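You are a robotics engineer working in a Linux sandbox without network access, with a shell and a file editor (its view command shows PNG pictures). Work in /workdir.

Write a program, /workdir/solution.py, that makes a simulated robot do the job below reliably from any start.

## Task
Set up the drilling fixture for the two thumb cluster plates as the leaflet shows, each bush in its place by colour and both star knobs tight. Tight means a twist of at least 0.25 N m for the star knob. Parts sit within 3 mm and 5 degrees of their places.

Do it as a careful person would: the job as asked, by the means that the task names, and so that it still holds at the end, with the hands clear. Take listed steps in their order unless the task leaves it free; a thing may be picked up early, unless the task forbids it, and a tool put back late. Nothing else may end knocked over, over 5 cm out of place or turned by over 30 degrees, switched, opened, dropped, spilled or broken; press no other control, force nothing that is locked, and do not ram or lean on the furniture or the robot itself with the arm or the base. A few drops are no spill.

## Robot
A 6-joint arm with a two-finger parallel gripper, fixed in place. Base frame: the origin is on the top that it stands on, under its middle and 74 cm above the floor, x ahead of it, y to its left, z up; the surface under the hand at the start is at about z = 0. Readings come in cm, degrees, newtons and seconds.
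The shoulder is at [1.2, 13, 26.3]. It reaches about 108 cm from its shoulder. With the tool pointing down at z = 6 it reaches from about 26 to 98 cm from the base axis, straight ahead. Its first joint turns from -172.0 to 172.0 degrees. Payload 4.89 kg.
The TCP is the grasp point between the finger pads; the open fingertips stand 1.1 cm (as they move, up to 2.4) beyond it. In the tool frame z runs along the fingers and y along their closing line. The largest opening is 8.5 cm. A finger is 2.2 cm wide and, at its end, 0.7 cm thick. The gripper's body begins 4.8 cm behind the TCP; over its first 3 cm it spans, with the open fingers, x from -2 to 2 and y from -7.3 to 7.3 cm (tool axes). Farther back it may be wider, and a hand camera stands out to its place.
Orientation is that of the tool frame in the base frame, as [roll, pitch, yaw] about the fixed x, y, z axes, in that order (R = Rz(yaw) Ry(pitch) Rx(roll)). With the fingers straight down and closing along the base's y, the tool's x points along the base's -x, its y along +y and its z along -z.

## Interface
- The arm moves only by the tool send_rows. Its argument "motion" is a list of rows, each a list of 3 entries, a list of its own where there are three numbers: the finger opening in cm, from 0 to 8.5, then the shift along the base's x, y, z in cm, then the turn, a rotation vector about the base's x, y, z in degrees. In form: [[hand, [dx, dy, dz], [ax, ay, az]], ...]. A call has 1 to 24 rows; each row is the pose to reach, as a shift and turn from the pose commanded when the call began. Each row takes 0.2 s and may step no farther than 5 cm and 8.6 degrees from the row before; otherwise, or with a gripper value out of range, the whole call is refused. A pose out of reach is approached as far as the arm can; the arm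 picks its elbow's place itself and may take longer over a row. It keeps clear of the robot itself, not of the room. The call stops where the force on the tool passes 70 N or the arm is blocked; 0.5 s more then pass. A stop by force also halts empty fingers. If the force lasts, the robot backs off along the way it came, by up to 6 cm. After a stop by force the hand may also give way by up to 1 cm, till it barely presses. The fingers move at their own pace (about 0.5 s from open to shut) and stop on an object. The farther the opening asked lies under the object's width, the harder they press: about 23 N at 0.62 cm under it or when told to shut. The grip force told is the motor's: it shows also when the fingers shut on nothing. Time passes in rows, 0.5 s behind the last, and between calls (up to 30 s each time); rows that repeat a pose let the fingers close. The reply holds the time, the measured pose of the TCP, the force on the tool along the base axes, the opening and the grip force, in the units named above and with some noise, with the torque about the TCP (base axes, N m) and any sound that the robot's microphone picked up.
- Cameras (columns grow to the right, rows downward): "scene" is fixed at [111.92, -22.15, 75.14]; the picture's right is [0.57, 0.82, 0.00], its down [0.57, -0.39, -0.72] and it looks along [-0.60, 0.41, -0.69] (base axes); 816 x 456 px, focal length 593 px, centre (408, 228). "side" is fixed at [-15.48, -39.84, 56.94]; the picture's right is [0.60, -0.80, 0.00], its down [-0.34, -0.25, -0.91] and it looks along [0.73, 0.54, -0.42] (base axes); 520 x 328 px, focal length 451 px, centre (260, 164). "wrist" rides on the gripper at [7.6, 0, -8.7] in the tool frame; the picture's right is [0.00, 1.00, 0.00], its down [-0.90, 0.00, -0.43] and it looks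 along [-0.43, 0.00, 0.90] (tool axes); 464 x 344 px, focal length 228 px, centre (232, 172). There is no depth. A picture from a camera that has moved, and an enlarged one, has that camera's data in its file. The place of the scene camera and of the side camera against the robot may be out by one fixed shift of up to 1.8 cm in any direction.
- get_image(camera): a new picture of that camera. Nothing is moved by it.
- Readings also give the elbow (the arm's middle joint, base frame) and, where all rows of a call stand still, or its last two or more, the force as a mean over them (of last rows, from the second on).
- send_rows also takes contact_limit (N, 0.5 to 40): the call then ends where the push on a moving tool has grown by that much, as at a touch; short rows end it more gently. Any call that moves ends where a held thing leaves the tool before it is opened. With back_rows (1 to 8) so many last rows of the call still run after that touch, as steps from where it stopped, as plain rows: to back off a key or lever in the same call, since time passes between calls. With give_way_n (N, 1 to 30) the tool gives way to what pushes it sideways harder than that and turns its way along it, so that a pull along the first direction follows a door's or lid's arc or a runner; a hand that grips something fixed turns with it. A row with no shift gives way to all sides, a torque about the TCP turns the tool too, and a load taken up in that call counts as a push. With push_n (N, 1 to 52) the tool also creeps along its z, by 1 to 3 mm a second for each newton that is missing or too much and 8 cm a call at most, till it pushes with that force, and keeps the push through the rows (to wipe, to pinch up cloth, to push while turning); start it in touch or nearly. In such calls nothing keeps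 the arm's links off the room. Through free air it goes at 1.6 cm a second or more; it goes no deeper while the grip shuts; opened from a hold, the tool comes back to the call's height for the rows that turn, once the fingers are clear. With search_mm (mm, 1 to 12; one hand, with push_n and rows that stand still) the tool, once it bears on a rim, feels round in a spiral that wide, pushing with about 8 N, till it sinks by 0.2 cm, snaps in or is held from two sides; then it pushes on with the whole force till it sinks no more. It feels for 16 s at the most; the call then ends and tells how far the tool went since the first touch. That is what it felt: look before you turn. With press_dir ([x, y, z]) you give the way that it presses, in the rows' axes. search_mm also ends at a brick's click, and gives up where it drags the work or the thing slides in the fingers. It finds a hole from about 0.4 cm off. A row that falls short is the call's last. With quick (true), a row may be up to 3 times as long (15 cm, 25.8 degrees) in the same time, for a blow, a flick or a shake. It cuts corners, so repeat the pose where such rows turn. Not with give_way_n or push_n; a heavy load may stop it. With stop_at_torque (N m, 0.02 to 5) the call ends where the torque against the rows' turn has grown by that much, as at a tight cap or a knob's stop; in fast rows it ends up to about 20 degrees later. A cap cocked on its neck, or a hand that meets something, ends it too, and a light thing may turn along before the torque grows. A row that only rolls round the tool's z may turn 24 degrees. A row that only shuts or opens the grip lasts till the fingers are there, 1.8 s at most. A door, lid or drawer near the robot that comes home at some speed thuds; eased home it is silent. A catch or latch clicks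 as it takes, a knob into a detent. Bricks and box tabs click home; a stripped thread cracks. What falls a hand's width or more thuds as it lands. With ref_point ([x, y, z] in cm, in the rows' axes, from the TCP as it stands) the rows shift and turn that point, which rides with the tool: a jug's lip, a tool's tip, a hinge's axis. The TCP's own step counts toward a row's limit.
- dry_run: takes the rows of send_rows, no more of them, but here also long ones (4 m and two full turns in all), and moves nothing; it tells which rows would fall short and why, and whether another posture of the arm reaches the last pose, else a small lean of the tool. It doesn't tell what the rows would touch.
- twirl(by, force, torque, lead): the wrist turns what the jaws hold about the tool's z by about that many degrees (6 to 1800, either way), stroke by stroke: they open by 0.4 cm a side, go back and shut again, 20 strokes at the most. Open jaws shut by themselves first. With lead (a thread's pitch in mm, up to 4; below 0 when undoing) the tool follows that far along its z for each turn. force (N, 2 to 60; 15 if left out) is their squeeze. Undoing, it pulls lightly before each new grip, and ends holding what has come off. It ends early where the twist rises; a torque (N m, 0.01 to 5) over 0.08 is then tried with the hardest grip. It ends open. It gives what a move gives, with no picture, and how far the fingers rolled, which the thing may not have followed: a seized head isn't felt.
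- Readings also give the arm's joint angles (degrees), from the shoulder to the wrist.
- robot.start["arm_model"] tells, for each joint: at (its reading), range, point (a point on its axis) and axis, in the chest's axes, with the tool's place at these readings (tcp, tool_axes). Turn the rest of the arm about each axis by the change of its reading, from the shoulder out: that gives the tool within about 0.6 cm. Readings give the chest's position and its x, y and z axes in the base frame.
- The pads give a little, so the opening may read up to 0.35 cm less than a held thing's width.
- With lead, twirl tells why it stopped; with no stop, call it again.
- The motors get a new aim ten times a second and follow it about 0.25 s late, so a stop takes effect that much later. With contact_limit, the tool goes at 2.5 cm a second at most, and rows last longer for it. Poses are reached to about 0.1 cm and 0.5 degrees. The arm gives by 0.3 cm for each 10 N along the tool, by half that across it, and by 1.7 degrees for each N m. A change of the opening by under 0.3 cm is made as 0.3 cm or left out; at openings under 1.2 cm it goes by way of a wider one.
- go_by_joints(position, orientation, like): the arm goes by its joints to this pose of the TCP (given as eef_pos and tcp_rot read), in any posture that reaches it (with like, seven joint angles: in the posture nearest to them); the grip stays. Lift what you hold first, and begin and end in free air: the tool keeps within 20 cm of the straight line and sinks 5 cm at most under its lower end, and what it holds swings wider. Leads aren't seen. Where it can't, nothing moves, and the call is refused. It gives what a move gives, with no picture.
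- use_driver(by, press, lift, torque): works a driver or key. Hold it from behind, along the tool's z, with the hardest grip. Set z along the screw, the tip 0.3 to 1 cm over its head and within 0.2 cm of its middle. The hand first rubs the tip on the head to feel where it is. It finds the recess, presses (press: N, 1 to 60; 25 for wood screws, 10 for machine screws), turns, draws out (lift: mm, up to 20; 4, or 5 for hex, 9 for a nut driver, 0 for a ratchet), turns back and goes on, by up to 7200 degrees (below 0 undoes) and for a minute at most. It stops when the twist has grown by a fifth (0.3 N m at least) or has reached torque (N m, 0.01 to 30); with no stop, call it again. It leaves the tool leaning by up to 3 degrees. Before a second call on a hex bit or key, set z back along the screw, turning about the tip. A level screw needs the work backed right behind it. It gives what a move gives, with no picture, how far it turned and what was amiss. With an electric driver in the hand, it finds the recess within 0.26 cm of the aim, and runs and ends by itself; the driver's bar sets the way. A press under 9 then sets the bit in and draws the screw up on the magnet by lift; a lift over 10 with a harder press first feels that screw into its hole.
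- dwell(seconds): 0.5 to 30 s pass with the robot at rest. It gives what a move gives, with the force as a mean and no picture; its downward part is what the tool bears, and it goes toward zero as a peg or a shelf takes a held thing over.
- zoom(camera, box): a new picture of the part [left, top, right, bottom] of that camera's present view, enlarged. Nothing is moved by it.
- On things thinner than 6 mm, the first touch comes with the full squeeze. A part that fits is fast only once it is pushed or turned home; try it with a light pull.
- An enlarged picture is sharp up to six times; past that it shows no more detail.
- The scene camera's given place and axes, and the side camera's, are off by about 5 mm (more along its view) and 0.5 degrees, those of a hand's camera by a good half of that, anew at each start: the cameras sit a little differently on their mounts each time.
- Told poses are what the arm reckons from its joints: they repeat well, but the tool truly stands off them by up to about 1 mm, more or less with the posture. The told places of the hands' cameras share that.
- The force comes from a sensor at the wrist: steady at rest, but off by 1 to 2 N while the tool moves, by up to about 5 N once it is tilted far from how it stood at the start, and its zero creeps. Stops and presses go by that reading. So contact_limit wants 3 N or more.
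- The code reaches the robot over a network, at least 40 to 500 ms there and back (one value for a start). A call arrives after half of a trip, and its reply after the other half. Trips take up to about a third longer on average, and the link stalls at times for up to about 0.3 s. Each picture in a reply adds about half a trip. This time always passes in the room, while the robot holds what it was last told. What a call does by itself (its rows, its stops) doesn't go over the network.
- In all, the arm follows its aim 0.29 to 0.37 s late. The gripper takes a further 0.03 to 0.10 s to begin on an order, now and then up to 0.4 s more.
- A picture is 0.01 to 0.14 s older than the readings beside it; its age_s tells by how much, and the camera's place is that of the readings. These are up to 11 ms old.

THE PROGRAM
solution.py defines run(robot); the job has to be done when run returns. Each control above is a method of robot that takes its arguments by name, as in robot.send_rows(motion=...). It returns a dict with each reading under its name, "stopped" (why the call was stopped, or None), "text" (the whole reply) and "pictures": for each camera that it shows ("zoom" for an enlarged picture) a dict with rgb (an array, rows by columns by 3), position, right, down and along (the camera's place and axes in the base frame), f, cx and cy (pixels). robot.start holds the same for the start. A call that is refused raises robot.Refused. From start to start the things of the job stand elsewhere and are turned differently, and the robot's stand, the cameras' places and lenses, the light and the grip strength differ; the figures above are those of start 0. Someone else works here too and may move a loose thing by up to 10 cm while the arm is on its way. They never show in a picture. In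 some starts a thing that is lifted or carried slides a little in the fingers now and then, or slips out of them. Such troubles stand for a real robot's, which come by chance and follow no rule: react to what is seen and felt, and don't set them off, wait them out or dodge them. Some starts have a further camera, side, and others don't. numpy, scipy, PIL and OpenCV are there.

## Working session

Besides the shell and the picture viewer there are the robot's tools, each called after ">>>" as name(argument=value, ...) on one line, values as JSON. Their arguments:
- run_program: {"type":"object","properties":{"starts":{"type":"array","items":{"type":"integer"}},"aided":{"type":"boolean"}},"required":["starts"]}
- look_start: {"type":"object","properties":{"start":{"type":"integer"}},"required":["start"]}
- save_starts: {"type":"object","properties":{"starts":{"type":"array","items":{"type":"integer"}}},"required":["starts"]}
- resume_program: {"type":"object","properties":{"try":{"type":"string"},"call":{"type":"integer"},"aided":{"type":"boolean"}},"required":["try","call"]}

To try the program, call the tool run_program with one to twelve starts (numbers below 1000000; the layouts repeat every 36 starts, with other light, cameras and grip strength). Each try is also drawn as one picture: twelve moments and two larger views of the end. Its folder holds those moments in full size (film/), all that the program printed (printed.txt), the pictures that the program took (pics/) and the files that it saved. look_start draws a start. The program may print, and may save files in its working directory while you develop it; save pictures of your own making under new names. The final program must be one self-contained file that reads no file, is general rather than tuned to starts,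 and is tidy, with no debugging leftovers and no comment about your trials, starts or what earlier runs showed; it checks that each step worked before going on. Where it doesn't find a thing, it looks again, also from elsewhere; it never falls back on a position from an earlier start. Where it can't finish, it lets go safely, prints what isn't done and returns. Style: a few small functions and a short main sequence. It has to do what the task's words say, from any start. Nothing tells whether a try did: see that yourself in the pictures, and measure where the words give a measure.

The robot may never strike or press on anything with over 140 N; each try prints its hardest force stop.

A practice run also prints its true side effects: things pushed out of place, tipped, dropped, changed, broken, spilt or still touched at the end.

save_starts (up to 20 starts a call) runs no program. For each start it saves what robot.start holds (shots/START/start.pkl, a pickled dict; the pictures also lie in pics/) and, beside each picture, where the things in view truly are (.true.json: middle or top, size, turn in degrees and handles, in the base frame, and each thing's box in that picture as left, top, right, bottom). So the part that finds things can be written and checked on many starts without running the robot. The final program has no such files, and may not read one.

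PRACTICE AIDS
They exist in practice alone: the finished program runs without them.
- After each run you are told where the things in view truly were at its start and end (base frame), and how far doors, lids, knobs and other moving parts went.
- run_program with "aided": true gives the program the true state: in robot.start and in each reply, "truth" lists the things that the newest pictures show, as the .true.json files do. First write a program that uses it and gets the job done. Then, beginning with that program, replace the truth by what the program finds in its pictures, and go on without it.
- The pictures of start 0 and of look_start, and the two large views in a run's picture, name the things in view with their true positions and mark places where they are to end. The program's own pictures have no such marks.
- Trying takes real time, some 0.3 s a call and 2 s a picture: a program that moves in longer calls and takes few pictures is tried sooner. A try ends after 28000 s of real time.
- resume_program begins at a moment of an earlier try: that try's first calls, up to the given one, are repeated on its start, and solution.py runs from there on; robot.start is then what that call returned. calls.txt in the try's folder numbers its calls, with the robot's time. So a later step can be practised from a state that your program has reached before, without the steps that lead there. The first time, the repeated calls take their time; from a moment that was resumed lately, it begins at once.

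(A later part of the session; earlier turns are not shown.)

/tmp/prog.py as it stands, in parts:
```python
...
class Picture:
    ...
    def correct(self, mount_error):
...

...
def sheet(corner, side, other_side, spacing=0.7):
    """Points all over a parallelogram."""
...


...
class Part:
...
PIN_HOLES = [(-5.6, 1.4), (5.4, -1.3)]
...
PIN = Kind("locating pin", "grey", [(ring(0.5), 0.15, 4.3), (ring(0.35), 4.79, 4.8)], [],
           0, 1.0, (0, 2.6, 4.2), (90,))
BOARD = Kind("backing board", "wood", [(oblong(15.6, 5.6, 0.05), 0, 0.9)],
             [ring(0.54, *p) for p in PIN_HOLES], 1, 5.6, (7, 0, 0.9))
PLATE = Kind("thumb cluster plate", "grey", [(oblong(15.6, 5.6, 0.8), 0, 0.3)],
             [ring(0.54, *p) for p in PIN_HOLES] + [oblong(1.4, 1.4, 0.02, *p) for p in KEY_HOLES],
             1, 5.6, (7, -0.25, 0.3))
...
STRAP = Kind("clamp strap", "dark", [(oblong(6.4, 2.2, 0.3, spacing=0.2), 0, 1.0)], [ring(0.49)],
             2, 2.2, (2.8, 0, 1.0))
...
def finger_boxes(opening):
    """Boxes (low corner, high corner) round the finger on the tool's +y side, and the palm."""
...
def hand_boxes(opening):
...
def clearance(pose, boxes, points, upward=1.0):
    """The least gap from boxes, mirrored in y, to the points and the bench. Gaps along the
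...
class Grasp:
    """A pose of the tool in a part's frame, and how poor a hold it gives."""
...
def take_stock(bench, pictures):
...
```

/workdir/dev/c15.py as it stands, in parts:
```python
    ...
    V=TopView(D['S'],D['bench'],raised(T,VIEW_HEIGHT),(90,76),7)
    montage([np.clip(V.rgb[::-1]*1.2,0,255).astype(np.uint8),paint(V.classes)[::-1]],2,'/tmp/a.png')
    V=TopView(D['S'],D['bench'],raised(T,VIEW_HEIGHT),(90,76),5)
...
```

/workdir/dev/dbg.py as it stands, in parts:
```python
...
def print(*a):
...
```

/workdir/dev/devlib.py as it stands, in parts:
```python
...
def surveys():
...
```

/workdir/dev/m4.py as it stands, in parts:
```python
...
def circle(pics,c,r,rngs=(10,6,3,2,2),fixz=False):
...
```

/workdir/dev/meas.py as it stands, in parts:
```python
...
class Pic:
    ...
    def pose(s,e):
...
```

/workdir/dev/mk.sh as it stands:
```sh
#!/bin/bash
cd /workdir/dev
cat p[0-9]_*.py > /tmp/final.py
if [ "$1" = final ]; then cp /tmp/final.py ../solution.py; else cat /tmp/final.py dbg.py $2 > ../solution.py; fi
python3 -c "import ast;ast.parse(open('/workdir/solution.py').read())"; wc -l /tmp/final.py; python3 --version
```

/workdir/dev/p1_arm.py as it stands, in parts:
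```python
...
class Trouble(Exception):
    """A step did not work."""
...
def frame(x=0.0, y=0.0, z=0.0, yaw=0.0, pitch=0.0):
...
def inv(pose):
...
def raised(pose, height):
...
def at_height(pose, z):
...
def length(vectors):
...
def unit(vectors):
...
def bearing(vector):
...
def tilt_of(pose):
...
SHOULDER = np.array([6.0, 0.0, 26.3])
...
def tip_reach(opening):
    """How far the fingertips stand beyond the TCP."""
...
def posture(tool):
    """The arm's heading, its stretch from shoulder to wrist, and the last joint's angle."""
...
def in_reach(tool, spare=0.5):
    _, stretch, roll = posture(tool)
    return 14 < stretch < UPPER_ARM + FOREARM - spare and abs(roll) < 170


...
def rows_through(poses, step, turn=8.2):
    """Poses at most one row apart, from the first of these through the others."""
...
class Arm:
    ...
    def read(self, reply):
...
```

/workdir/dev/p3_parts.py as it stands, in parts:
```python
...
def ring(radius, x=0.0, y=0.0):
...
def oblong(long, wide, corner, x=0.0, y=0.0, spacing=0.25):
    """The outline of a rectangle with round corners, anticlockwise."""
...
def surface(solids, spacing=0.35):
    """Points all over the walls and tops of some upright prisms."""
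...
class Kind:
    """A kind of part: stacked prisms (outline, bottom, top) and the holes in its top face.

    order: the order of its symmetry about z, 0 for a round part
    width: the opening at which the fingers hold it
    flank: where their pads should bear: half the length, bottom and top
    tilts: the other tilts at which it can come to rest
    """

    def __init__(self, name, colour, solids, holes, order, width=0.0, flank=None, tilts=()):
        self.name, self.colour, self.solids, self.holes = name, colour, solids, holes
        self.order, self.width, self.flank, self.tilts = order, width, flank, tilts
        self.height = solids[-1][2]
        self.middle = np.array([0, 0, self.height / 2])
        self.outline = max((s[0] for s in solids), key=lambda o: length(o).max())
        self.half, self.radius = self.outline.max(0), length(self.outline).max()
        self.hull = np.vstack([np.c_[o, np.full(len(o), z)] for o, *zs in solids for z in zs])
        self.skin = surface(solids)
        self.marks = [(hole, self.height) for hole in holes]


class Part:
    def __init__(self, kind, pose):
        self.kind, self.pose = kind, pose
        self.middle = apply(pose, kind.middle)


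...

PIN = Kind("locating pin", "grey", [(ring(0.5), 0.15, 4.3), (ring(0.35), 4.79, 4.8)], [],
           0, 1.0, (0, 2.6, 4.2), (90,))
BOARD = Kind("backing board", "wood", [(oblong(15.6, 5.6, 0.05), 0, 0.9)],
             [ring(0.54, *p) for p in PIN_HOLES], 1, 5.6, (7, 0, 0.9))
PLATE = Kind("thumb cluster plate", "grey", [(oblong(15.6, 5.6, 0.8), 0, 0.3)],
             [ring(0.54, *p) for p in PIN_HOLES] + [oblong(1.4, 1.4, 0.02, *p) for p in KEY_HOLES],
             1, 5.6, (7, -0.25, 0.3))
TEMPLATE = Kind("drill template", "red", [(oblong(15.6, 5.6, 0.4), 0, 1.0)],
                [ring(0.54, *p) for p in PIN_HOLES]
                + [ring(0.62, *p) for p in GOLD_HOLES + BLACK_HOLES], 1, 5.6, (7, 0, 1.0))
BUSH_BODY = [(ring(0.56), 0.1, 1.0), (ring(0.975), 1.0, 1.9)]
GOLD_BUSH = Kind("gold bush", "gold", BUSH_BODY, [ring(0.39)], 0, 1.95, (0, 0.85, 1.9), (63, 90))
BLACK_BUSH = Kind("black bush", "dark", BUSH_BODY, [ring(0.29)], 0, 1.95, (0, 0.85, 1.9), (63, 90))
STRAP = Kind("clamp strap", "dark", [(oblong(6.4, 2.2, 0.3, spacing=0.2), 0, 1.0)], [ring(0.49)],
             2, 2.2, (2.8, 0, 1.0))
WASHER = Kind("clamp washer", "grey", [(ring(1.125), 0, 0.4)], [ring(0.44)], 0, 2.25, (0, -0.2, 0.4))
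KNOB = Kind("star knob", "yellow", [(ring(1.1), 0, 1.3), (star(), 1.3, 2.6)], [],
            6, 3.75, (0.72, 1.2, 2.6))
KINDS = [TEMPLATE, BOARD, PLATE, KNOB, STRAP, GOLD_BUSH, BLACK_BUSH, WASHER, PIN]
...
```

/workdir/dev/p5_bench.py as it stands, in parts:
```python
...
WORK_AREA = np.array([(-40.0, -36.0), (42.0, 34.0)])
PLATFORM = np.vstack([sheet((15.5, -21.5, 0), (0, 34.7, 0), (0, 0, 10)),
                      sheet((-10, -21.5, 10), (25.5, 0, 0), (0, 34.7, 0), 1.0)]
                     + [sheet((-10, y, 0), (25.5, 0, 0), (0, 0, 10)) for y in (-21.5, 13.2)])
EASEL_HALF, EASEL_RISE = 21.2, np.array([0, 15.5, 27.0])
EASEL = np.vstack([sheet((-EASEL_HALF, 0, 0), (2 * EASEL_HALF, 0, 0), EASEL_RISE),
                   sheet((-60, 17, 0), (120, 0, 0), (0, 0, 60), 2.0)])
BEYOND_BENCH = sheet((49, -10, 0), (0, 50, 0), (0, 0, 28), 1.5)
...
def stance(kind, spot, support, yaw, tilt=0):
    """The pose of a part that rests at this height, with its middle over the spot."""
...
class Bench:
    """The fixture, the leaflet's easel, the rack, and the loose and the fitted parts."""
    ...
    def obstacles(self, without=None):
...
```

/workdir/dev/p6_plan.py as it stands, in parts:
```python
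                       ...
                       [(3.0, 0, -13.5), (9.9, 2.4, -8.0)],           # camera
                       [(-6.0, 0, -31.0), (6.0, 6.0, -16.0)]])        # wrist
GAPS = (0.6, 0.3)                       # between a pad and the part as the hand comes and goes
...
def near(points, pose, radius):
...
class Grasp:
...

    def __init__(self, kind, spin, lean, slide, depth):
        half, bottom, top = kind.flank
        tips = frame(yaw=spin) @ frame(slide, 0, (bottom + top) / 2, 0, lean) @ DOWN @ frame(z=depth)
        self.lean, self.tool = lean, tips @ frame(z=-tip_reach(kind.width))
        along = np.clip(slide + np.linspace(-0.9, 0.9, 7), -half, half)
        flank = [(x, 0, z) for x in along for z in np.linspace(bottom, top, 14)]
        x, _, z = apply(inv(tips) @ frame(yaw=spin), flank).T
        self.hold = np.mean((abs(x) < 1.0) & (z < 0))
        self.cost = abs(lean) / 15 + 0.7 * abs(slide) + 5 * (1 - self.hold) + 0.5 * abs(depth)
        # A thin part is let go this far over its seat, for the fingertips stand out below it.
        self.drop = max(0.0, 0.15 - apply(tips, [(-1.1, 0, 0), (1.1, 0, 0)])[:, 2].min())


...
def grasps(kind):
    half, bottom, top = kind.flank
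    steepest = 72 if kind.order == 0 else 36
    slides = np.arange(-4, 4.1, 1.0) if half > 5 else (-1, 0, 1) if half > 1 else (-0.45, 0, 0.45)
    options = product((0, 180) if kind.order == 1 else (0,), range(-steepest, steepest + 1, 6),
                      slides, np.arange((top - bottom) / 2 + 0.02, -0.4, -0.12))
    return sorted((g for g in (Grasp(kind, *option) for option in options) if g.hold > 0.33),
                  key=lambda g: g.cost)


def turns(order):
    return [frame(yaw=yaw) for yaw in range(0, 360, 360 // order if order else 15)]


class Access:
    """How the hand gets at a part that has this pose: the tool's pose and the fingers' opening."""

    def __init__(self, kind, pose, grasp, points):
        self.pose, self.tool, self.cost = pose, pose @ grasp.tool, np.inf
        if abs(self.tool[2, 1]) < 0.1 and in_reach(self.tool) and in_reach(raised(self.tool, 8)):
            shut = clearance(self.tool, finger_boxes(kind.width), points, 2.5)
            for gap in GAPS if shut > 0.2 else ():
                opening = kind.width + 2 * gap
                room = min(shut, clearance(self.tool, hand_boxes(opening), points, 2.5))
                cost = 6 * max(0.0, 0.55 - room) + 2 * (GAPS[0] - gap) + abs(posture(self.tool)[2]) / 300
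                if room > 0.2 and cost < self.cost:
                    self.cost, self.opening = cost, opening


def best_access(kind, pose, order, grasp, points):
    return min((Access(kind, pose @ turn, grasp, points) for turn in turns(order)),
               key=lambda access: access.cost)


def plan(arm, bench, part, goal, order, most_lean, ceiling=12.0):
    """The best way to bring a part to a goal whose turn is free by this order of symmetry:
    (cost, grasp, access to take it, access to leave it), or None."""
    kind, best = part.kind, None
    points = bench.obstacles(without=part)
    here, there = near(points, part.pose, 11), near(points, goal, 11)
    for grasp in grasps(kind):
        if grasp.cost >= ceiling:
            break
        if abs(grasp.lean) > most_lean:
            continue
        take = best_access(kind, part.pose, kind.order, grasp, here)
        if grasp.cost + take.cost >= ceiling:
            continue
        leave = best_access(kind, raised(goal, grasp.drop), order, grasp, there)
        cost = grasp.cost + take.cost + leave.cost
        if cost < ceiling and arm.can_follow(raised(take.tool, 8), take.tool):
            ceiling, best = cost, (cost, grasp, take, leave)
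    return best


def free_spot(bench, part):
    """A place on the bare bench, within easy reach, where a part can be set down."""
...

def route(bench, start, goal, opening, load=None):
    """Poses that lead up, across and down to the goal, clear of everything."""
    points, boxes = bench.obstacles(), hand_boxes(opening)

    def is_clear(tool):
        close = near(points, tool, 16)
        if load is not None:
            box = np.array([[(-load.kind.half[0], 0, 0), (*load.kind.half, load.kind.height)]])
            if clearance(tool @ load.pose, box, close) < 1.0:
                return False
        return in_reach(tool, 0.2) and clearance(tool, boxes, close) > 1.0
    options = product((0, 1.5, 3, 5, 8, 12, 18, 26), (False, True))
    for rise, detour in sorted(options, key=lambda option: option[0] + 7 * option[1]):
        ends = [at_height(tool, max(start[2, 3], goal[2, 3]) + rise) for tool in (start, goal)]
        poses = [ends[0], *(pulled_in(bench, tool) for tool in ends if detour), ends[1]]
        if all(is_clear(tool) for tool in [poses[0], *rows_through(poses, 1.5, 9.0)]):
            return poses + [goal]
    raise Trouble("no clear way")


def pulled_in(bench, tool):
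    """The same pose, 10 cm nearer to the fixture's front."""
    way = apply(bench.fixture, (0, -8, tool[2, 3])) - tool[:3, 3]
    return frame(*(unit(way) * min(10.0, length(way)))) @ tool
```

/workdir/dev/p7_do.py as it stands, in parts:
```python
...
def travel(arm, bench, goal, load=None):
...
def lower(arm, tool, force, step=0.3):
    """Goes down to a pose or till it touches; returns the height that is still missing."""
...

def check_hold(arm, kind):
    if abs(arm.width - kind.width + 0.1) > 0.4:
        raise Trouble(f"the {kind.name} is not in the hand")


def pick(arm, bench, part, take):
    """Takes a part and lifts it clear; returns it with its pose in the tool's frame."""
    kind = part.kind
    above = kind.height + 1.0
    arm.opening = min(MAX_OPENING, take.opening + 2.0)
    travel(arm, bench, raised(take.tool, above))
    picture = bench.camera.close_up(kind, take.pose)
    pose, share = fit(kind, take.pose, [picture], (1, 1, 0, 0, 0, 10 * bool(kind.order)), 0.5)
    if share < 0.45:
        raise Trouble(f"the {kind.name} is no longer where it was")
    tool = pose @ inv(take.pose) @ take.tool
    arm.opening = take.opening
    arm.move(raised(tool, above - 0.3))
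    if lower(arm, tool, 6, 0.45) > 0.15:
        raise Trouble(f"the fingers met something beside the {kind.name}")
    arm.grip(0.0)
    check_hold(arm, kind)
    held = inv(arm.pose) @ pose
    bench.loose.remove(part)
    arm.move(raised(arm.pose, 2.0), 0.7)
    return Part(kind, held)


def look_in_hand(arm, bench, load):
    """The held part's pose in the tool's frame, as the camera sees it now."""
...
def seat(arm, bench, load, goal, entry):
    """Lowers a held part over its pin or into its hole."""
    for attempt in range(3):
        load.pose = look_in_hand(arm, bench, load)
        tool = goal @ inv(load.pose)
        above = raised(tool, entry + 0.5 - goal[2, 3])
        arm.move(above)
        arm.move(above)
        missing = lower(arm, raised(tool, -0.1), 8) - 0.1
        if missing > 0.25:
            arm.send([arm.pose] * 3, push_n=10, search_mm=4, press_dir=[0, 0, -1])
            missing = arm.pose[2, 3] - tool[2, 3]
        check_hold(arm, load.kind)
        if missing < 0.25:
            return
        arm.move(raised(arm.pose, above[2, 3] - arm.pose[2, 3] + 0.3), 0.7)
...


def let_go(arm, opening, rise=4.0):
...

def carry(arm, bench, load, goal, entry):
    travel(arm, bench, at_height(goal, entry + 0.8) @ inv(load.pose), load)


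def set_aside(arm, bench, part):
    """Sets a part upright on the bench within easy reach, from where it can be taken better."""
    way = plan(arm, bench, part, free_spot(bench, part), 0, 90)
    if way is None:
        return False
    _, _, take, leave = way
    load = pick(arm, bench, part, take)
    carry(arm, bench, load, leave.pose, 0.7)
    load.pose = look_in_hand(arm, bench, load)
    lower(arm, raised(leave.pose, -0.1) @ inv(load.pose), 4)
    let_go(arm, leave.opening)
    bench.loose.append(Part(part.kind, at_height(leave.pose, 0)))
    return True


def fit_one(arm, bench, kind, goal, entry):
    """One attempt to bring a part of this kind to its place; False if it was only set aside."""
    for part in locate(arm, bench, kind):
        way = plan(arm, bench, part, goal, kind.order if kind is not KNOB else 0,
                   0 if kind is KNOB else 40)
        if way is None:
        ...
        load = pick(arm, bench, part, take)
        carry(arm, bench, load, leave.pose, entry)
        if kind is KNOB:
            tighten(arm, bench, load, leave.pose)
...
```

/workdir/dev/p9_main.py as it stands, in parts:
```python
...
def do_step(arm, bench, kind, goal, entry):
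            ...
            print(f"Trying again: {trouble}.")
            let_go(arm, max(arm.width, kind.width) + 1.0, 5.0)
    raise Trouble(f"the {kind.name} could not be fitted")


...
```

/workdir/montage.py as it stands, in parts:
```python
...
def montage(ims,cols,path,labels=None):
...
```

```bash
cd /workdir/dev; cat > c19.py <<'E'
from devlib import *
import re,collections
R=[]
for f in glob.glob('../runs/010*/dry.pkl'): R+=pickle.load(open(f,'rb'))
print(collections.Counter(re.sub(r'[-\d.]+','#',t)[:110] for T,n,t in R).most_common(8))
print([t for T,n,t in R if 'short' in t][:2])
def feats(T):
    w=T[:3,3]-24.2*T[:3,2]-SHOULDER
    h,s,roll=posture(T); ahead,left=frame(yaw=h)[:3,:2].T; link=unit(np.cross(left,T[:3,2])); j=w+10*link
    return s,j@ahead,j[2],length(w[:2]),length(T[:2,3]-[6,0])
X=np.array([feats(T) for T,n,t in R]); ok=np.array(['short' not in t for T,n,t in R])
for i,name in enumerate(['stretch','ahead','jz','wrist r','tcp r']):
    print(name,[(int(a),'%d/%d'%(ok[(X[:,i]>=a)&(X[:,i]<a+2)].sum(),((X[:,i]>=a)&(X[:,i]<a+2)).sum())) for a in np.arange(np.floor(X[:,i].min()),X[:,i].max(),2)])
im=np.full((500,700,3),255,np.uint8)
for x,o in zip(X,ok): cv2.circle(im,(int(250+x[1]*16),int(300-x[2]*16)),3,(0,160,0) if o else (255,0,0),-1)
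cv2.circle(im,(250,300),14*16,(0,0,255),1)
montage([im],1,'/tmp/a.png')
E
python3 c19.py
```

```text
[('every row is in reach', 206), ("would fall short: row #, # (row #: the arm would meet the robot's body; short by # cm and # degrees; no clear ", 92), ("would fall short: row # (row #: the arm would meet the robot's body; short by # cm and # degrees; no clear pos", 86), ("would fall short: row #, # (row #: the arm would meet the robot's body; short by # cm and # degrees; another p", 70), ('would fall short: row #, #, # (row #: joint # at its end (# is at the shoulder); short by # cm and # degrees; ', 40), ("would fall short: row # (row #: the arm would meet the robot's body; short by # cm and # degrees; another post", 25), ("would fall short: row #, #, # (row #: the arm would meet the robot's body; short by # cm and # degrees; no cle", 12), ("would fall short: row #, #, #, # (row #: the arm would meet the robot's body; short by # cm and # degrees; no ", 5)]
["would fall short: row 3, 4, 5 (row 3: the arm would meet the robot's body; short by 0.2 cm and 45.0 degrees; no clear posture reaches the last pose from here; it does with the tool turned by [-25.0, 2.0, -17.0] degrees about the base axes)", "would fall short: row 2, 3 (row 2: the arm would meet the robot's body; short by 4.0 cm and 0.0 degrees; another posture of the arm reaches the last pose)"]
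stretch [(0, '0/6'), (2, '0/18'), (4, '0/29'), (6, '0/23'), (8, '0/58'), (10, '0/61'), (12, '0/75'), (14, '32/74'), (16, '48/52'), (18, '42/47'), (20, '39/44'), (22, '22/25'), (24, '23/26')]
ahead [(-10, '0/21'), (-8, '0/4'), (-6, '0/1'), (-4, '0/7'), (-2, '0/21'), (0, '0/20'), (2, '0/28'), (4, '0/31'), (6, '0/32'), (8, '0/44'), (10, '2/50'), (12, '22/59'), (14, '42/64'), (16, '42/46'), (18, '47/52'), (20, '18/22'), (22, '23/26'), (24, '10/10')]
jz [(-8, '0/4'), (-6, '1/12'), (-4, '2/14'), (-2, '7/40'), (0, '37/115'), (2, '28/55'), (4, '8/27'), (6, '18/58'), (8, '70/150'), (10, '35/63')]
wrist r [(4, '0/3'), (6, '0/1'), (8, '0/3'), (10, '0/5'), (12, '0/13'), (14, '0/25'), (16, '0/28'), (18, '0/39'), (20, '0/45'), (22, '0/52'), (24, '4/58'), (26, '34/79'), (28, '53/58'), (30, '53/59'), (32, '30/34'), (34, '21/24'), (36, '10/11'), (38, '1/1')]
tcp r [(17, '7/64'), (19, '14/57'), (21, '18/69'), (23, '24/79'), (25, '32/78'), (27, '43/83'), (29, '41/70'), (31, '27/38')]
```

```bash
cd /workdir/dev; python3 - <<'E'
s=open('p6_plan.py').read()
s=s.replace("steepest = 72 if kind.order == 0 else 36","steepest = 72 if kind.tilts else 54").replace("[(-6.0, 0, -31.0), (6.0, 6.0, -16.0)]","[(-5.0, 0, -31.0), (5.0, 5.0, -16.0)]")
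open('p6_plan.py','w').write(s)
s=open('p5_bench.py').read()
s=s.replace("sheet((-60, 17, 0)","sheet((-60, 20, 0)")
open('p5_bench.py','w').write(s)
s=open('p1_arm.py').read()
s=s.replace("return 14 < stretch","return 14.8 < stretch")
open('p1_arm.py','w').write(s)
E
cat > c18.py <<'E'
from devlib import *
E=pickle.load(open('cal.pkl','rb'))
class A:
    def can_follow(s,*a): return True
def show(w): return None if w is None else 'cost %.1f lean %d hold %.2f drop %.2f tool %s take %.1f/%.2f leave %.1f/%.2f' % (w[0], w[1].lean, w[1].hold, w[1].drop, w[1].tool[:3, 3], w[2].cost, w[2].opening, w[3].cost, w[3].opening)
for D in surveys():
    if D['name'] not in ('16','14','17','12'): continue
    T,M=E[D['name']]
    for l in D['log']: l['P'].correct(M)
    B=Bench(type('C',(),{})(),T); take_stock(B,D['S'])
    for p in list(B.loose):
        if p.kind is PLATE and D['name'] in('12',):
            B.fitted=[Part(PIN,T@frame(*h,.6)) for h in PIN_HOLES]+[Part(BOARD,T@frame(z=1.7))]
            print(D['name'],show(plan(A(),B,p,T@frame(z=2.6),1,60,30))); B.loose.remove(p)
        if (p.kind is STRAP and D['name']=='16'): print(D['name'],show(plan(A(),B,p,T@frame(9.8,0,4.2),2,60,30)),show(plan(A(),B,p,free_spot(B,p),0,60,30)))
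        if tilt_of(p.pose)>5:
            spot=free_spot(B,p); pts=B.obstacles(p); here=near(pts,p.pose,11); there=near(pts,spot,11)
            a=[(g.lean,round(g.hold,2)) for g in grasps(p.kind) if best_access(p.kind,p.pose,0,g,here).cost<99]
            b=[(g.lean,round(g.hold,2)) for g in grasps(p.kind) if abs(g.lean)>45 and best_access(p.kind,raised(spot,g.drop),0,g,there).cost<99]
            print(D['name'],sorted(a),'\n',sorted(set(b)))
E
python3 c18.py
```

```text
16 cost 1.4 lean 0 hold 0.79 drop 0.00 tool [0.   0.   2.62] take 0.2/3.40 leave 0.0/3.40 cost 1.4 lean 0 hold 0.79 drop 0.00 tool [0.   0.   2.62] take 0.2/3.40 leave 0.0/3.40
16 None None
17 [(-72, np.float64(0.36)), (-72, np.float64(0.5)), (-72, np.float64(0.71)), (-72, np.float64(0.86)), (-72, np.float64(0.86)), (-72, np.float64(1.0)), (-72, np.float64(1.0)), (-72, np.float64(1.0)), (-72, np.float64(1.0)), (-72, np.float64(1.0)), (-72, np.float64(1.0)), (-72, np.float64(1.0)), (-72, np.float64(1.0)), (-72, np.float64(1.0)), (-72, np.float64(1.0)), (-66, np.float64(0.36)), (-66, np.float64(0.5)), (-66, np.float64(0.64)), (-66, np.float64(0.79)), (-66, np.float64(0.79)), (-66, np.float64(0.93)), (-66, np.float64(1.0)), (-66, np.float64(1.0)), (-66, np.float64(1.0)), (-66, np.float64(1.0)), (-66, np.float64(1.0)), (-66, np.float64(1.0)), (-66, np.float64(1.0)), (-66, np.float64(1.0)), (-66, np.float64(1.0))] 
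 [(-48, np.float64(0.43)), (-48, np.float64(0.57)), (-48, np.float64(0.64)), (-48, np.float64(0.71)), (-48, np.float64(0.79)), (-48, np.float64(0.86)), (-48, np.float64(0.93)), (-48, np.float64(1.0)), (48, np.float64(0.43)), (48, np.float64(0.57)), (48, np.float64(0.64)), (48, np.float64(0.71)), (48, np.float64(0.79)), (48, np.float64(0.86)), (48, np.float64(0.93)), (48, np.float64(1.0)), (54, np.float64(0.43)), (54, np.float64(0.57)), (54, np.float64(0.79)), (54, np.float64(0.93)), (54, np.float64(1.0)), (60, np.float64(0.36)), (60, np.float64(0.43)), (60, np.float64(0.57)), (60, np.float64(0.64)), (60, np.float64(0.79)), (60, np.float64(0.86)), (60, np.float64(1.0)), (66, np.float64(0.36)), (66, np.float64(0.5)), (66, np.float64(0.64)), (66, np.float64(0.79)), (66, np.float64(0.93)), (66, np.float64(1.0))]
12 cost 3.6 lean 12 hold 0.92 drop 0.64 tool [1.35 0.   1.66] take 0.1/6.80 leave 1.4/6.80
12 None
14 [(-72, np.float64(0.36)), (-72, np.float64(0.5)), (-72, np.float64(0.71)), (-72, np.float64(0.86)), (-72, np.float64(0.86)), (-72, np.float64(1.0)), (-72, np.float64(1.0)), (-72, np.float64(1.0)), (-72, np.float64(1.0)), (-72, np.float64(1.0)), (-72, np.float64(1.0)), (-72, np.float64(1.0)), (-72, np.float64(1.0)), (-72, np.float64(1.0)), (-72, np.float64(1.0)), (-66, np.float64(0.36)), (-66, np.float64(0.5)), (-66, np.float64(0.64)), (-66, np.float64(0.79)), (-66, np.float64(0.79)), (-66, np.float64(0.93)), (-66, np.float64(1.0)), (-66, np.float64(1.0)), (-66, np.float64(1.0)), (-66, np.float64(1.0)), (-66, np.float64(1.0)), (-66, np.float64(1.0)), (-66, np.float64(1.0)), (-66, np.float64(1.0)), (-66, np.float64(1.0)), (-60, np.float64(0.36)), (-60, np.float64(0.43)), (-60, np.float64(0.57)), (-60, np.float64(0.64)), (-60, np.float64(0.64)), (-60, np.float64(0.79)),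 (-60, np.float64(0.86)), (-60, np.float64(0.86)), (-60, np.float64(1.0)), (-60, np.float64(1.0)), (-60, np.float64(1.0)), (-60, np.float64(1.0)), (-60, np.float64(1.0)), (-60, np.float64(1.0)), (-60, np.float64(1.0)), (-60, np.float64(1.0)), (-54, np.float64(0.43)), (-54, np.float64(0.43)), (-54, np.float64(0.57)), (-54, np.float64(0.57)), (-54, np.float64(0.57)), (-54, np.float64(0.79)), (-54, np.float64(0.79)), (-54, np.float64(0.79)), (-54, np.float64(0.93)), (-54, np.float64(1.0)), (-54, np.float64(1.0)), (-54, np.float64(1.0)), (-54, np.float64(1.0)), (-54, np.float64(1.0)), (-54, np.float64(1.0)), (-54, np.float64(1.0))] 
 [(-48, np.float64(0.43)), (-48, np.float64(0.57)), (-48, np.float64(0.64)), (-48, np.float64(0.71)), (-48, np.float64(0.79)), (-48, np.float64(0.86)), (-48, np.float64(0.93)), (-48, np.float64(1.0)), (48, np.float64(0.43)), (48, np.float64(0.57)), (48, np.float64(0.64)), (48, np.float64(0.71)), (48, np.float64(0.79)), (48, np.float64(0.86)), (48, np.float64(0.93)), (48, np.float64(1.0)), (54, np.float64(0.43)), (54, np.float64(0.57)), (54, np.float64(0.79)), (54, np.float64(0.93)), (54, np.float64(1.0)), (60, np.float64(0.36)), (60, np.float64(0.43)), (60, np.float64(0.57)), (60, np.float64(0.64)), (60, np.float64(0.79)), (60, np.float64(0.86)), (60, np.float64(1.0)), (66, np.float64(0.36)), (66, np.float64(0.5)), (66, np.float64(0.64)), (66, np.float64(0.79)), (66, np.float64(0.93)), (66, np.float64(1.0))]
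```

```bash
cd /workdir/dev; cat > c18.py <<'E'
from devlib import *
E=pickle.load(open('cal.pkl','rb'))
for D in surveys():
    if D['name'] not in ('16','12'): continue
    T,M=E[D['name']]
    for l in D['log']: l['P'].correct(M)
    B=Bench(type('C',(),{})(),T); take_stock(B,D['S'])
    p=max([p for p in B.loose if p.kind is STRAP],key=lambda p:length(p.middle)) if D['name']=='16' else min([p for p in B.loose if p.kind is PLATE],key=lambda p:length(p.middle))
    if D['name']=='12': B.loose=[q for q in B.loose if q.kind is not PLATE or q is p]
    pts=B.obstacles(p)
    for turn in (0,180):
      for lean in range(-54,55,12):
        g=Grasp(p.kind,0,lean,0,-.1); t=p.pose@frame(yaw=turn)@g.tool
        hb=hand_boxes(p.kind.width+.6)
        print(D['name'],turn,lean,'hold %.2f'%g.hold,np.array(posture(t)),posture(raised(t,8))[1].round(1),np.array([clearance(t,hb[i:i+1],pts,2.5) for i in range(8)]))
E
python3 c18.py
```

```text
16 0 -54 hold 0.44 [ -29.94  103.38 -156.69] 103.5 [-0.78  0.85  3.55  4.37  0.    6.25 -3.34 -2.47]
16 0 -42 hold 0.42 [ -28.76   99.19 -150.38] 99.5 [-0.35  1.45  5.48  4.94  1.62  7.41 -0.07 -2.47]
16 0 -30 hold 0.40 [ -27.24   95.02 -145.02] 95.5 [ 0.16  2.05  6.2   5.15  3.34  7.88  0.95 -2.47]
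16 0 -18 hold 0.39 [ -25.42   90.95 -140.65] 91.5 [0.71 2.61 5.57 4.61 5.41 5.23 2.6  1.58]
16 0 -6 hold 0.41 [ -23.31   87.1  -137.28] 87.6 [1.29 3.1  4.71 4.41 4.75 3.15 4.18 4.8 ]
16 0 6 hold 0.41 [ -20.97   83.62 -134.95] 84.0 [1.29 3.1  4.32 3.89 2.54 1.37 6.24 2.18]
16 0 18 hold 0.39 [ -18.51   80.67 -133.76] 80.8 [ 0.71  2.61  3.09  2.11 -0.5   1.5   6.4  -2.37]
16 0 30 hold 0.40 [ -16.03   78.49 -133.95] 78.3 [ 0.16  2.05  3.39  0.07 -1.46  2.07  3.11 -2.49]
16 0 42 hold 0.42 [ -13.7    77.33 -135.94] 76.6 [-0.35  1.45  3.71 -0.66 -0.96  3.4   0.68 -2.49]
16 0 54 hold 0.44 [ -11.66   77.53 -140.49] 76.2 [-0.78  0.85  3.55 -0.09  0.51  4.3   0.04 -2.38]
16 180 -54 hold 0.44 [-11.66  77.53  39.51] 76.2 [-0.78  0.85  3.55 -0.09  0.51  1.18 -3.34 -2.38]
16 180 -42 hold 0.42 [-13.7   77.33  44.06] 76.6 [-0.35  1.45  3.71 -0.66 -0.96  1.75  2.91 -2.49]
16 180 -30 hold 0.40 [-16.03  78.49  46.05] 78.3 [ 0.16  2.05  3.39  0.07 -1.46  3.49  1.51 -2.49]
16 180 -18 hold 0.39 [-18.51  80.67  46.24] 80.8 [ 0.71  2.61  3.09  2.11 -0.5   6.54  0.68 -2.37]
16 180 -6 hold 0.41 [-20.97  83.62  45.05] 84.0 [1.29 3.1  4.32 3.89 2.54 8.62 0.04 2.18]
16 180 6 hold 0.41 [-23.31  87.1   42.72] 87.6 [1.29 3.1  4.71 4.41 4.75 7.44 0.25 4.8 ]
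16 180 18 hold 0.39 [-25.42  90.95  39.35] 91.5 [0.71 2.61 5.57 4.61 5.41 5.75 2.05 1.58]
16 180 30 hold 0.40 [-27.24  95.02  34.98] 95.5 [ 0.16  2.05  6.2   5.15  3.34  4.42  5.12 -2.47]
16 180 42 hold 0.42 [-28.76  99.19  29.62] 99.5 [-0.35  1.45  5.48  4.94  1.62  3.31  6.74 -2.47]
16 180 54 hold 0.44 [-29.94 103.38  23.31] 103.5 [-0.78  0.85  3.55  4.37  0.    2.4   5.5  -2.47]
12 0 -54 hold 0.45 [ -2.28  12.21 109.46] 10.3 [ 1.21  1.34  0.26 -0.07  3.4   4.73 -1.66  4.46]
12 0 -42 hold 0.43 [-13.75   8.58  90.34] 7.3 [ 1.65  1.18  0.09 -0.24  3.06  4.44  4.56  4.65]
12 0 -30 hold 0.39 [-30.52   5.17  71.11] 5.6 [ 1.5   1.17 -0.08 -0.57  3.02  4.2   4.27  5.64]
12 0 -18 hold 0.35 [-51.78   2.07  50.83] 6.2 [ 1.48  1.12 -0.25 -0.74  3.05  3.76  3.94  9.  ]
12 0 -6 hold 0.33 [-71.73   0.39  32.14] 8.4 [ 1.48  1.   -0.41 -1.08  3.57  3.05  3.7   9.  ]
12 0 6 hold 0.33 [-84.18   3.13  19.73] 10.5 [ 1.43  1.   -0.58 -1.41  3.07  1.9   3.61  9.  ]
12 0 18 hold 0.35 [-90.49   7.03  12.88] 12.8 [ 1.31  0.83 -0.92 -1.88  0.63  1.53  3.02  9.  ]
12 0 30 hold 0.39 [-93.79  11.62   8.87] 15.6 [ 1.15  0.66 -1.09 -1.92 -0.3   0.94  2.44  5.93]
12 0 42 hold 0.43 [-95.66  16.51   6.22] 18.9 [ 0.98  0.62 -1.25 -1.81 -0.93  0.53  1.96  2.91]
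12 0 54 hold 0.45 [-96.78  21.44   4.26] 22.4 [ 0.98  0.5  -1.41 -1.93 -1.64  0.36  1.3   1.41]
12 180 -54 hold 0.45 [ -96.78   21.44 -175.74] 22.4 [ 0.98  0.5  -1.41 -1.93 -1.64  1.7  -1.66  1.41]
12 180 -42 hold 0.43 [ -95.66   16.51 -173.78] 18.9 [ 0.98  0.62 -1.25 -1.81 -0.93  2.28 -0.14  2.91]
12 180 -30 hold 0.39 [ -93.79   11.62 -171.13] 15.6 [ 1.15  0.66 -1.09 -1.92 -0.3   2.86 -0.14  5.93]
12 180 -18 hold 0.35 [ -90.49    7.03 -167.12] 12.8 [ 1.31  0.83 -0.92 -1.88  0.63  3.21  0.19  9.  ]
12 180 -6 hold 0.33 [ -84.18    3.13 -160.27] 10.5 [ 1.43  1.   -0.58 -1.41  3.07  3.71  0.84  9.  ]
12 180 6 hold 0.33 [ -71.73    0.39 -147.86] 8.4 [ 1.48  1.   -0.41 -1.08  3.57  3.96  3.7   9.  ]
12 180 18 hold 0.35 [ -51.78    2.07 -129.17] 6.2 [ 1.48  1.12 -0.25 -0.74  3.05  4.39  3.89  9.  ]
12 180 30 hold 0.39 [ -30.52    5.17 -108.89] 5.6 [ 1.5   1.17 -0.08 -0.57  3.02  4.71  4.06  5.64]
12 180 42 hold 0.43 [-13.75   8.58 -89.66] 7.3 [ 1.65  1.18  0.09 -0.24  3.06  4.9   4.23  4.65]
12 180 54 hold 0.45 [ -2.28  12.21 -70.54] 10.3 [ 1.21  1.34  0.26 -0.07  3.4   5.23  4.56  4.46]
```

```bash
cd /workdir/dev; python3 - <<'E'
s=open('p3_parts.py').read()
s=s.replace('''    width: the opening at which the fingers hold it
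    flank: where their pads should bear: half the length, bottom and top
''','''    sides: how it can be gripped: the fingers' turn, their opening, the side's half length
    flank: the heights between which the pads should bear
''').replace("order, width=0.0, flank=None, tilts=()):","order, sides=(), flank=None, tilts=()):").replace("self.order, self.width, self.flank, self.tilts = order, width, flank, tilts","self.order, self.sides, self.flank, self.tilts = order, sides, flank, tilts")
s=s.replace("0, 1.0, (0, 2.6, 4.2), (90,))","0, [(0, 1.0, 0)], (2.6, 4.2), (90,))")
s=s.replace('PIN = Kind(','LONG_SIDES = [(0, 5.6, 7), (180, 5.6, 7)]\nPIN = Kind(')
s=s.replace("1, 5.6, (7, 0, 0.9))","1, LONG_SIDES, (0, 0.9))").replace("1, 5.6, (7, -0.25, 0.3))","1, LONG_SIDES, (-0.25, 0.3))").replace("1, 5.6, (7, 0, 1.0))","1, LONG_SIDES, (0, 1.0))")
s=s.replace("0, 1.95, (0, 0.85, 1.9), (63, 90))","*BUSH_GRIP)").replace("GOLD_BUSH = Kind","BUSH_GRIP = 0, [(0, 1.95, 0)], (0.85, 1.9), (63, 90)\nGOLD_BUSH = Kind")
s=s.replace("2, 2.2, (2.8, 0, 1.0))","2, [(0, 2.2, 2.8), (90, 6.4, 0.8)], (0, 1.0))").replace("[ring(0.44)], 0, 2.25, (0, -0.2, 0.4))","[ring(0.44)],\n              0, [(0, 2.25, 0)], (-0.2, 0.4))").replace("6, 3.75, (0.72, 1.2, 2.6))","6, [(0, 3.75, 0.72)], (1.2, 2.6))")
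s=s.replace('''    def __init__(self, kind, pose):
        self.kind, self.pose = kind, pose
''','''    """A part on the bench, or one in the hand: then with its pose in the tool's frame."""

    def __init__(self, kind, pose, width=0.0):
        self.kind, self.pose, self.width = kind, pose, width
''')
open('p3_parts.py','w').write(s)

s=open('p5_bench.py').read()
old=s[s.index('PLATFORM = '):s.index('EASEL_HALF,')]
s=s.replace(old,'''PLATFORM = surface([(oblong(26.0, 34.7, 0.1, 2.5, -4.15, 0.6), 6.5, 10)], 1.0)
''')
open('p5_bench.py','w').write(s)

s=open('p6_plan.py').read()
s=s.replace('''    def __init__(self, kind, spin, lean, slide, depth):
        half, bottom, top = kind.flank
''','''    def __init__(self, kind, side, lean, slide, depth):
        (spin, self.width, half), (bottom, top) = side, kind.flank
''').replace("-tip_reach(kind.width))","-tip_reach(self.width))")
old=s[s.index("    half, bottom, top = kind.flank\n    steepest"):s.index("def turns")]
s=s.replace(old,'''    steepest = 72 if kind.tilts else 54
    depths = np.arange(np.ptp(kind.flank) / 2 + 0.02, -0.4, -0.12)
    options = [Grasp(kind, side, lean, slide, depth) for side in kind.sides
               for slide in (range(-4, 5) if side[2] > 5 else np.linspace(-1, 1, 3) * max(0.45, side[2] / 3))
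               for lean in range(-steepest, steepest + 1, 6) for depth in depths]
    return sorted((grasp for grasp in options if grasp.hold > 0.33), key=lambda grasp: grasp.cost)


''')
s=s.replace("def __init__(self, kind, pose, grasp, points):\n        self.pose, self.tool, self.cost = pose, pose @ grasp.tool, np.inf","def __init__(self, pose, grasp, points):\n        self.pose, self.tool, self.width, self.cost = pose, pose @ grasp.tool, grasp.width, np.inf")
s=s.replace("finger_boxes(kind.width)","finger_boxes(grasp.width)").replace("opening = kind.width + 2 * gap","opening = grasp.width + 2 * gap")
s=s.replace("def best_access(kind, pose,","def best_access(pose,").replace("Access(kind, pose @ turn","Access(pose @ turn").replace("best_access(kind, ","best_access(")
s=s.replace("    points = bench.obstacles(without=part)\n","    points = np.vstack([bench.obstacles(without=part), PLATFORM - (0, 0, 3.5)])\n")
old=s[s.index("def route("):s.index("def pulled_in")]
s=s.replace(old,'''def route(bench, start, goal, opening, load=None):
    """Poses that lead up, across and down to the goal, clear of everything."""
    points, boxes = bench.obstacles(), hand_boxes(opening)

    def room(tool):
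        close = near(points, tool, 16)
        gap = clearance(tool, boxes, close) if in_reach(tool, 0.2) else -9.0
        if load is None:
            return gap
        box = np.array([[(-load.kind.half[0], 0, 0), (*load.kind.half, load.kind.height)]])
        return min(gap, clearance(tool @ load.pose, box, close))
    first, last = (min(1.0, room(tool) - 0.15) for tool in (start, goal))
    options = product((0, 1.5, 3, 5, 8, 12, 18, 26), range(3))
    for rise, detour in sorted(options, key=lambda option: option[0] + 5 * option[1]):
        up, over = (at_height(tool, max(start[2, 3], goal[2, 3]) + rise) for tool in (start, goal))
        poses = [[start, up, over, goal],
                 [start, up, pulled_in(bench, up), pulled_in(bench, over), over, goal],
                 [start, pulled_in(bench, start), pulled_in(bench, up), over, goal]][detour]
        margins = [first] + [1.0] * (len(poses) - 3) + [last]
        if all(room(tool) > margin for a, b, margin in zip(poses, poses[1:], margins)
               for tool in rows_through([a, b], 1.5, 9.0)):
            return poses[1:]
    raise Trouble("no clear way")


''')
open('p6_plan.py','w').write(s)

s=open('p7_do.py').read()
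s=s.replace('''def check_hold(arm, kind):
    if abs(arm.width - kind.width + 0.1) > 0.4:
        raise Trouble(f"the {kind.name} is not in the hand")''','''def check_hold(arm, load):
    if abs(arm.width - load.width + 0.1) > 0.4:
        raise Trouble(f"the {load.kind.name} is not in the hand")''')
s=s.replace('''    check_hold(arm, kind)
    held = inv(arm.pose) @ pose
''','''    load = Part(kind, inv(arm.pose) @ pose, take.width)
    check_hold(arm, load)
''').replace("    return Part(kind, held)\n","    return load\n").replace("    check_hold(arm, kind)\n","    check_hold(arm, load)\n").replace("check_hold(arm, load.kind)","check_hold(arm, load)")
old=s[s.index("def carry("):s.index("def fit_one")]
s=s.replace(old,'''def set_aside(arm, bench, part):
    """Sets a part down within easy reach, from where it can be taken better: upright if that
    can be done, else as it lies."""
    spot = free_spot(bench, part)
    lying = stance(part.kind, spot[:3, 3], 0, bearing(spot[:3, 3] - SHOULDER) + 90, tilt_of(part.pose))
    way = plan(arm, bench, part, spot, 0, 90) or plan(arm, bench, part, lying, part.kind.order, 90)
    if way is None:
        return False
    _, _, take, leave = way
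    load = pick(arm, bench, part, take)
    travel(arm, bench, raised(leave.pose, 1.5) @ inv(load.pose), load)
    load.pose = look_in_hand(arm, bench, load)
    lower(arm, raised(leave.pose, -0.1) @ inv(load.pose), 4)
    let_go(arm, leave.opening)
    bench.loose.append(Part(part.kind, leave.pose))
    return True


''')
s=s.replace("        carry(arm, bench, load, leave.pose, entry)\n","        travel(arm, bench, at_height(leave.pose, entry + 1.2) @ inv(load.pose), load)\n")
open('p7_do.py','w').write(s)
s=open('p9_main.py').read()
s=s.replace("max(arm.width, kind.width) + 1.0","arm.width + 1.0")
open('p9_main.py','w').write(s)
s=open('c17.py').read()
s=s.replace("kind.width","g.width").replace("+.8-le","+1.2-le")
open('c17.py','w').write(s)
E
python3 c17.py | cut -c1-420; ./mk.sh
```

```text
10 loc 0.4 l0 h1.00route3:5 | loc 0.4 l0 h1.00route3:5 | bac 2.1 l0 h0.71 | thu 2.9 l12 h0.92 p1.4 | thu 1.4 l0 h1.00 p1.1 | dri 2.0 l0 h0.79 t0.8 | gol 2.3 l0 h0.57 | gol 2.2 l0 h0.57 | bla 2.2 l0 h0.57 | bla 2.6 l0 h0.64 p0.7 | cla 1.7 l0 h0.79 | cla 1.3 l0 h0.79 | cla 1.2 l0 h1.00 p1.1 | cla 1.2 l0 h1.00 p1.1 | sta 0.4 l0 h1.00 | sta 0.4 l0 h1.00
13 loc 0.4 l0 h1.00route3:5 | loc 0.4 l0 h1.00route3:5 | bac 2.0 l0 h0.71 | thu 2.9 l12 h0.92 p1.4 | thu 1.4 l0 h1.00 p1.1 | dri 1.4 l0 h0.79 | gol 2.3 l0 h0.57 | gol 2.2 l0 h0.57 | bla 2.2 l0 h0.57 | bla 2.6 l0 h0.64 p0.7 | cla 1.4 l0 h0.79 | cla 1.5 l0 h0.79 | cla 1.2 l0 h1.00 p1.1 | cla 1.2 l0 h1.00 p1.1 | sta 0.5 l0 h1.00 | sta 0.5 l0 h1.00
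16 loc 0.4 l0 h1.00route3:5 | loc 0.4 l0 h1.00route3:5 | bac 1.7 l0 h0.71 | thu 3.5 l12 h0.92 p1.4 | thu 1.4 l0 h1.00 p1.1 | dri 2.0 l0 h0.79 t0.7 | gol 2.3 l0 h0.57 | gol 2.2 l0 h0.57 | bla 2.2 l0 h0.57 | bla 2.6 l0 h0.64 p0.7 | cla 1.4 l0 h0.79 | claR 3.8 l-12 h0.51NOROUTE | cla 1.2 l0 h1.00 p1.1 | cla 1.3 l0 h1.00 p1.1 | sta 0.4 l0 h1.00 | sta 0.4 l0 h1.00
17 loc 0.4 l0 h1.00route3:5 | loc 0.5 l0 h1.00route3:5 | bac 1.6 l0 h0.71 | thu 2.0 l0 h1.00 p1.1 | thu 1.4 l0 h1.00 p1.1 | dri 1.3 l0 h0.79 | gol 2.5 l0 h0.57 | gol 2.4 l0 h0.57 | black bush NONE | bla 2.6 l0 h0.64 p0.7 2s | cla 1.3 l0 h0.79 | cla 1.2 l0 h0.79 | cla 1.2 l0 h1.00 p1.1 | cla 1.3 l0 h1.00 p1.1 | staR 1.4 l-12 h0.96 | staR 1.6 l6 h0.97 t0.6
4 loc 0.4 l0 h1.00route3:5 | loc 0.4 l0 h1.00route3:5 | bac 2.0 l0 h0.71 | thu 1.3 l0 h1.00 p1.1 | thu 1.2 l0 h1.00 p1.1 | dri 2.7 l0 h0.79 | gol 2.2 l0 h0.57 | gol 2.2 l0 h0.57 | bla 2.2 l0 h0.57 | bla 2.6 l0 h0.64 p0.7 | cla 1.5 l0 h0.79 | cla 3.4 l-12 h0.54 | cla 1.2 l0 h1.00 p1.1 | cla 1.2 l0 h1.00 p1.1 | sta 0.4 l0 h1.00 | sta 0.4 l0 h1.00
5 loc 0.4 l0 h1.00route3:5 | loc 0.4 l0 h1.00route3:5 | bac 2.1 l0 h0.71 | thu 1.2 l0 h1.00 p1.1 | thu 1.3 l0 h1.00 p1.1 | dri 3.3 l0 h0.79 t0.7 | gol 2.2 l0 h0.57 | gol 2.2 l0 h0.57 | bla 3.3 l-6 h0.50 | bla 2.7 l0 h0.64 p0.7 | cla 1.4 l0 h0.79 | cla 1.3 l0 h0.79 | cla 1.2 l0 h1.00 p1.1 | cla 1.2 l0 h1.00 p1.1 | sta 0.5 l0 h1.00 | staR 1.5 l-12 h0.96route3:5
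6 loc 0.4 l0 h1.00route3:5 | loc 0.4 l0 h1.00route3:5 | bac 1.7 l0 h0.71 | thu 1.3 l0 h1.00 p1.1 | thu 1.3 l0 h1.00 p1.1 | dri 1.3 l0 h0.79 | gol 2.3 l0 h0.57 | gol 2.2 l0 h0.57 | bla 2.2 l0 h0.57 | bla 2.6 l0 h0.64 p0.7 | cla 1.5 l0 h0.79 | cla 1.5 l0 h0.79 | cla 1.2 l0 h1.00 p1.1 | cla 1.2 l0 h1.00 p1.1 | staR 1.4 l-12 h0.96 | staR 2.3 l-24 h0.94
8 loc 0.4 l0 h1.00route3:5 | loc 0.4 l0 h1.00route3:5 | bac 2.1 l0 h0.71 | thu 2.9 l12 h0.92 p1.4 | thu 3.8 l18 h0.87 p1.7 | driR 1.2 l0 h0.79 | gol 2.2 l0 h0.57 | gol 2.2 l0 h0.57 | bla 2.2 l0 h0.57 | bla 2.9 l0 h0.64 p0.7 | cla 1.5 l0 h0.79 | cla 1.5 l0 h0.79 | cla 1.2 l0 h1.00 p1.1 | cla 1.2 l0 h1.00 p1.1 | sta 0.4 l0 h1.00 | sta 0.4 l0 h1.00
12 loc 0.4 l0 h1.00route3:5 | loc 0.4 l0 h1.00route3:5 | bac 1.7 l0 h0.71 | thu 3.6 l12 h0.92 p1.4 | thumb cluster plate NONE | dri 1.4 l0 h0.79 | gol 2.3 l0 h0.57 | gol 2.2 l0 h0.57 | bla 2.2 l0 h0.57 | bla 2.6 l0 h0.64 p0.7 | cla 1.3 l0 h0.79 | cla 1.8 l0 h0.79 | cla 1.2 l0 h1.00 p1.1 | cla 1.2 l0 h1.00 p1.1 | sta 0.4 l0 h1.00 | sta 0.4 l0 h1.00
14 loc 0.4 l0 h1.00route3:5 | loc 0.4 l0 h1.00route3:5 | bac 1.6 l0 h0.71 | thu 1.3 l0 h1.00 p1.1 | thu 1.2 l0 h1.00 p1.1 | dri 1.3 l0 h0.79 | gol 2.3 l0 h0.57 | gol 2.2 l0 h0.57 | bla 2.2 l0 h0.57 | black bush NONE | cla 3.4 l12 h0.54 | cla 1.4 l0 h0.79 | cla 1.2 l0 h1.00 p1.1 | cla 1.2 l0 h1.00 p1.1 | sta 0.5 l0 h1.00 | sta 0.4 l0 h1.00
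2 loc 0.4 l0 h1.00route3:5 | loc 0.4 l0 h1.00route3:5 | bac 1.6 l0 h0.71 | thu 1.3 l0 h1.00 p1.1 | thu 6.2 l24 h0.70 p1.5 | dri 1.2 l0 h0.79 | gol 2.2 l0 h0.57 | gol 2.2 l0 h0.57 | bla 2.2 l0 h0.57 | bla 2.6 l0 h0.64 p0.7 | cla 1.2 l0 h0.79 | cla 1.4 l0 h0.79 | cla 1.2 l0 h1.00 p1.1 | cla 1.2 l0 h1.00 p1.1 | sta 0.4 l0 h1.00 | sta 0.6 l0 h1.00
1213 /tmp/final.py
Python 3.13.15
```

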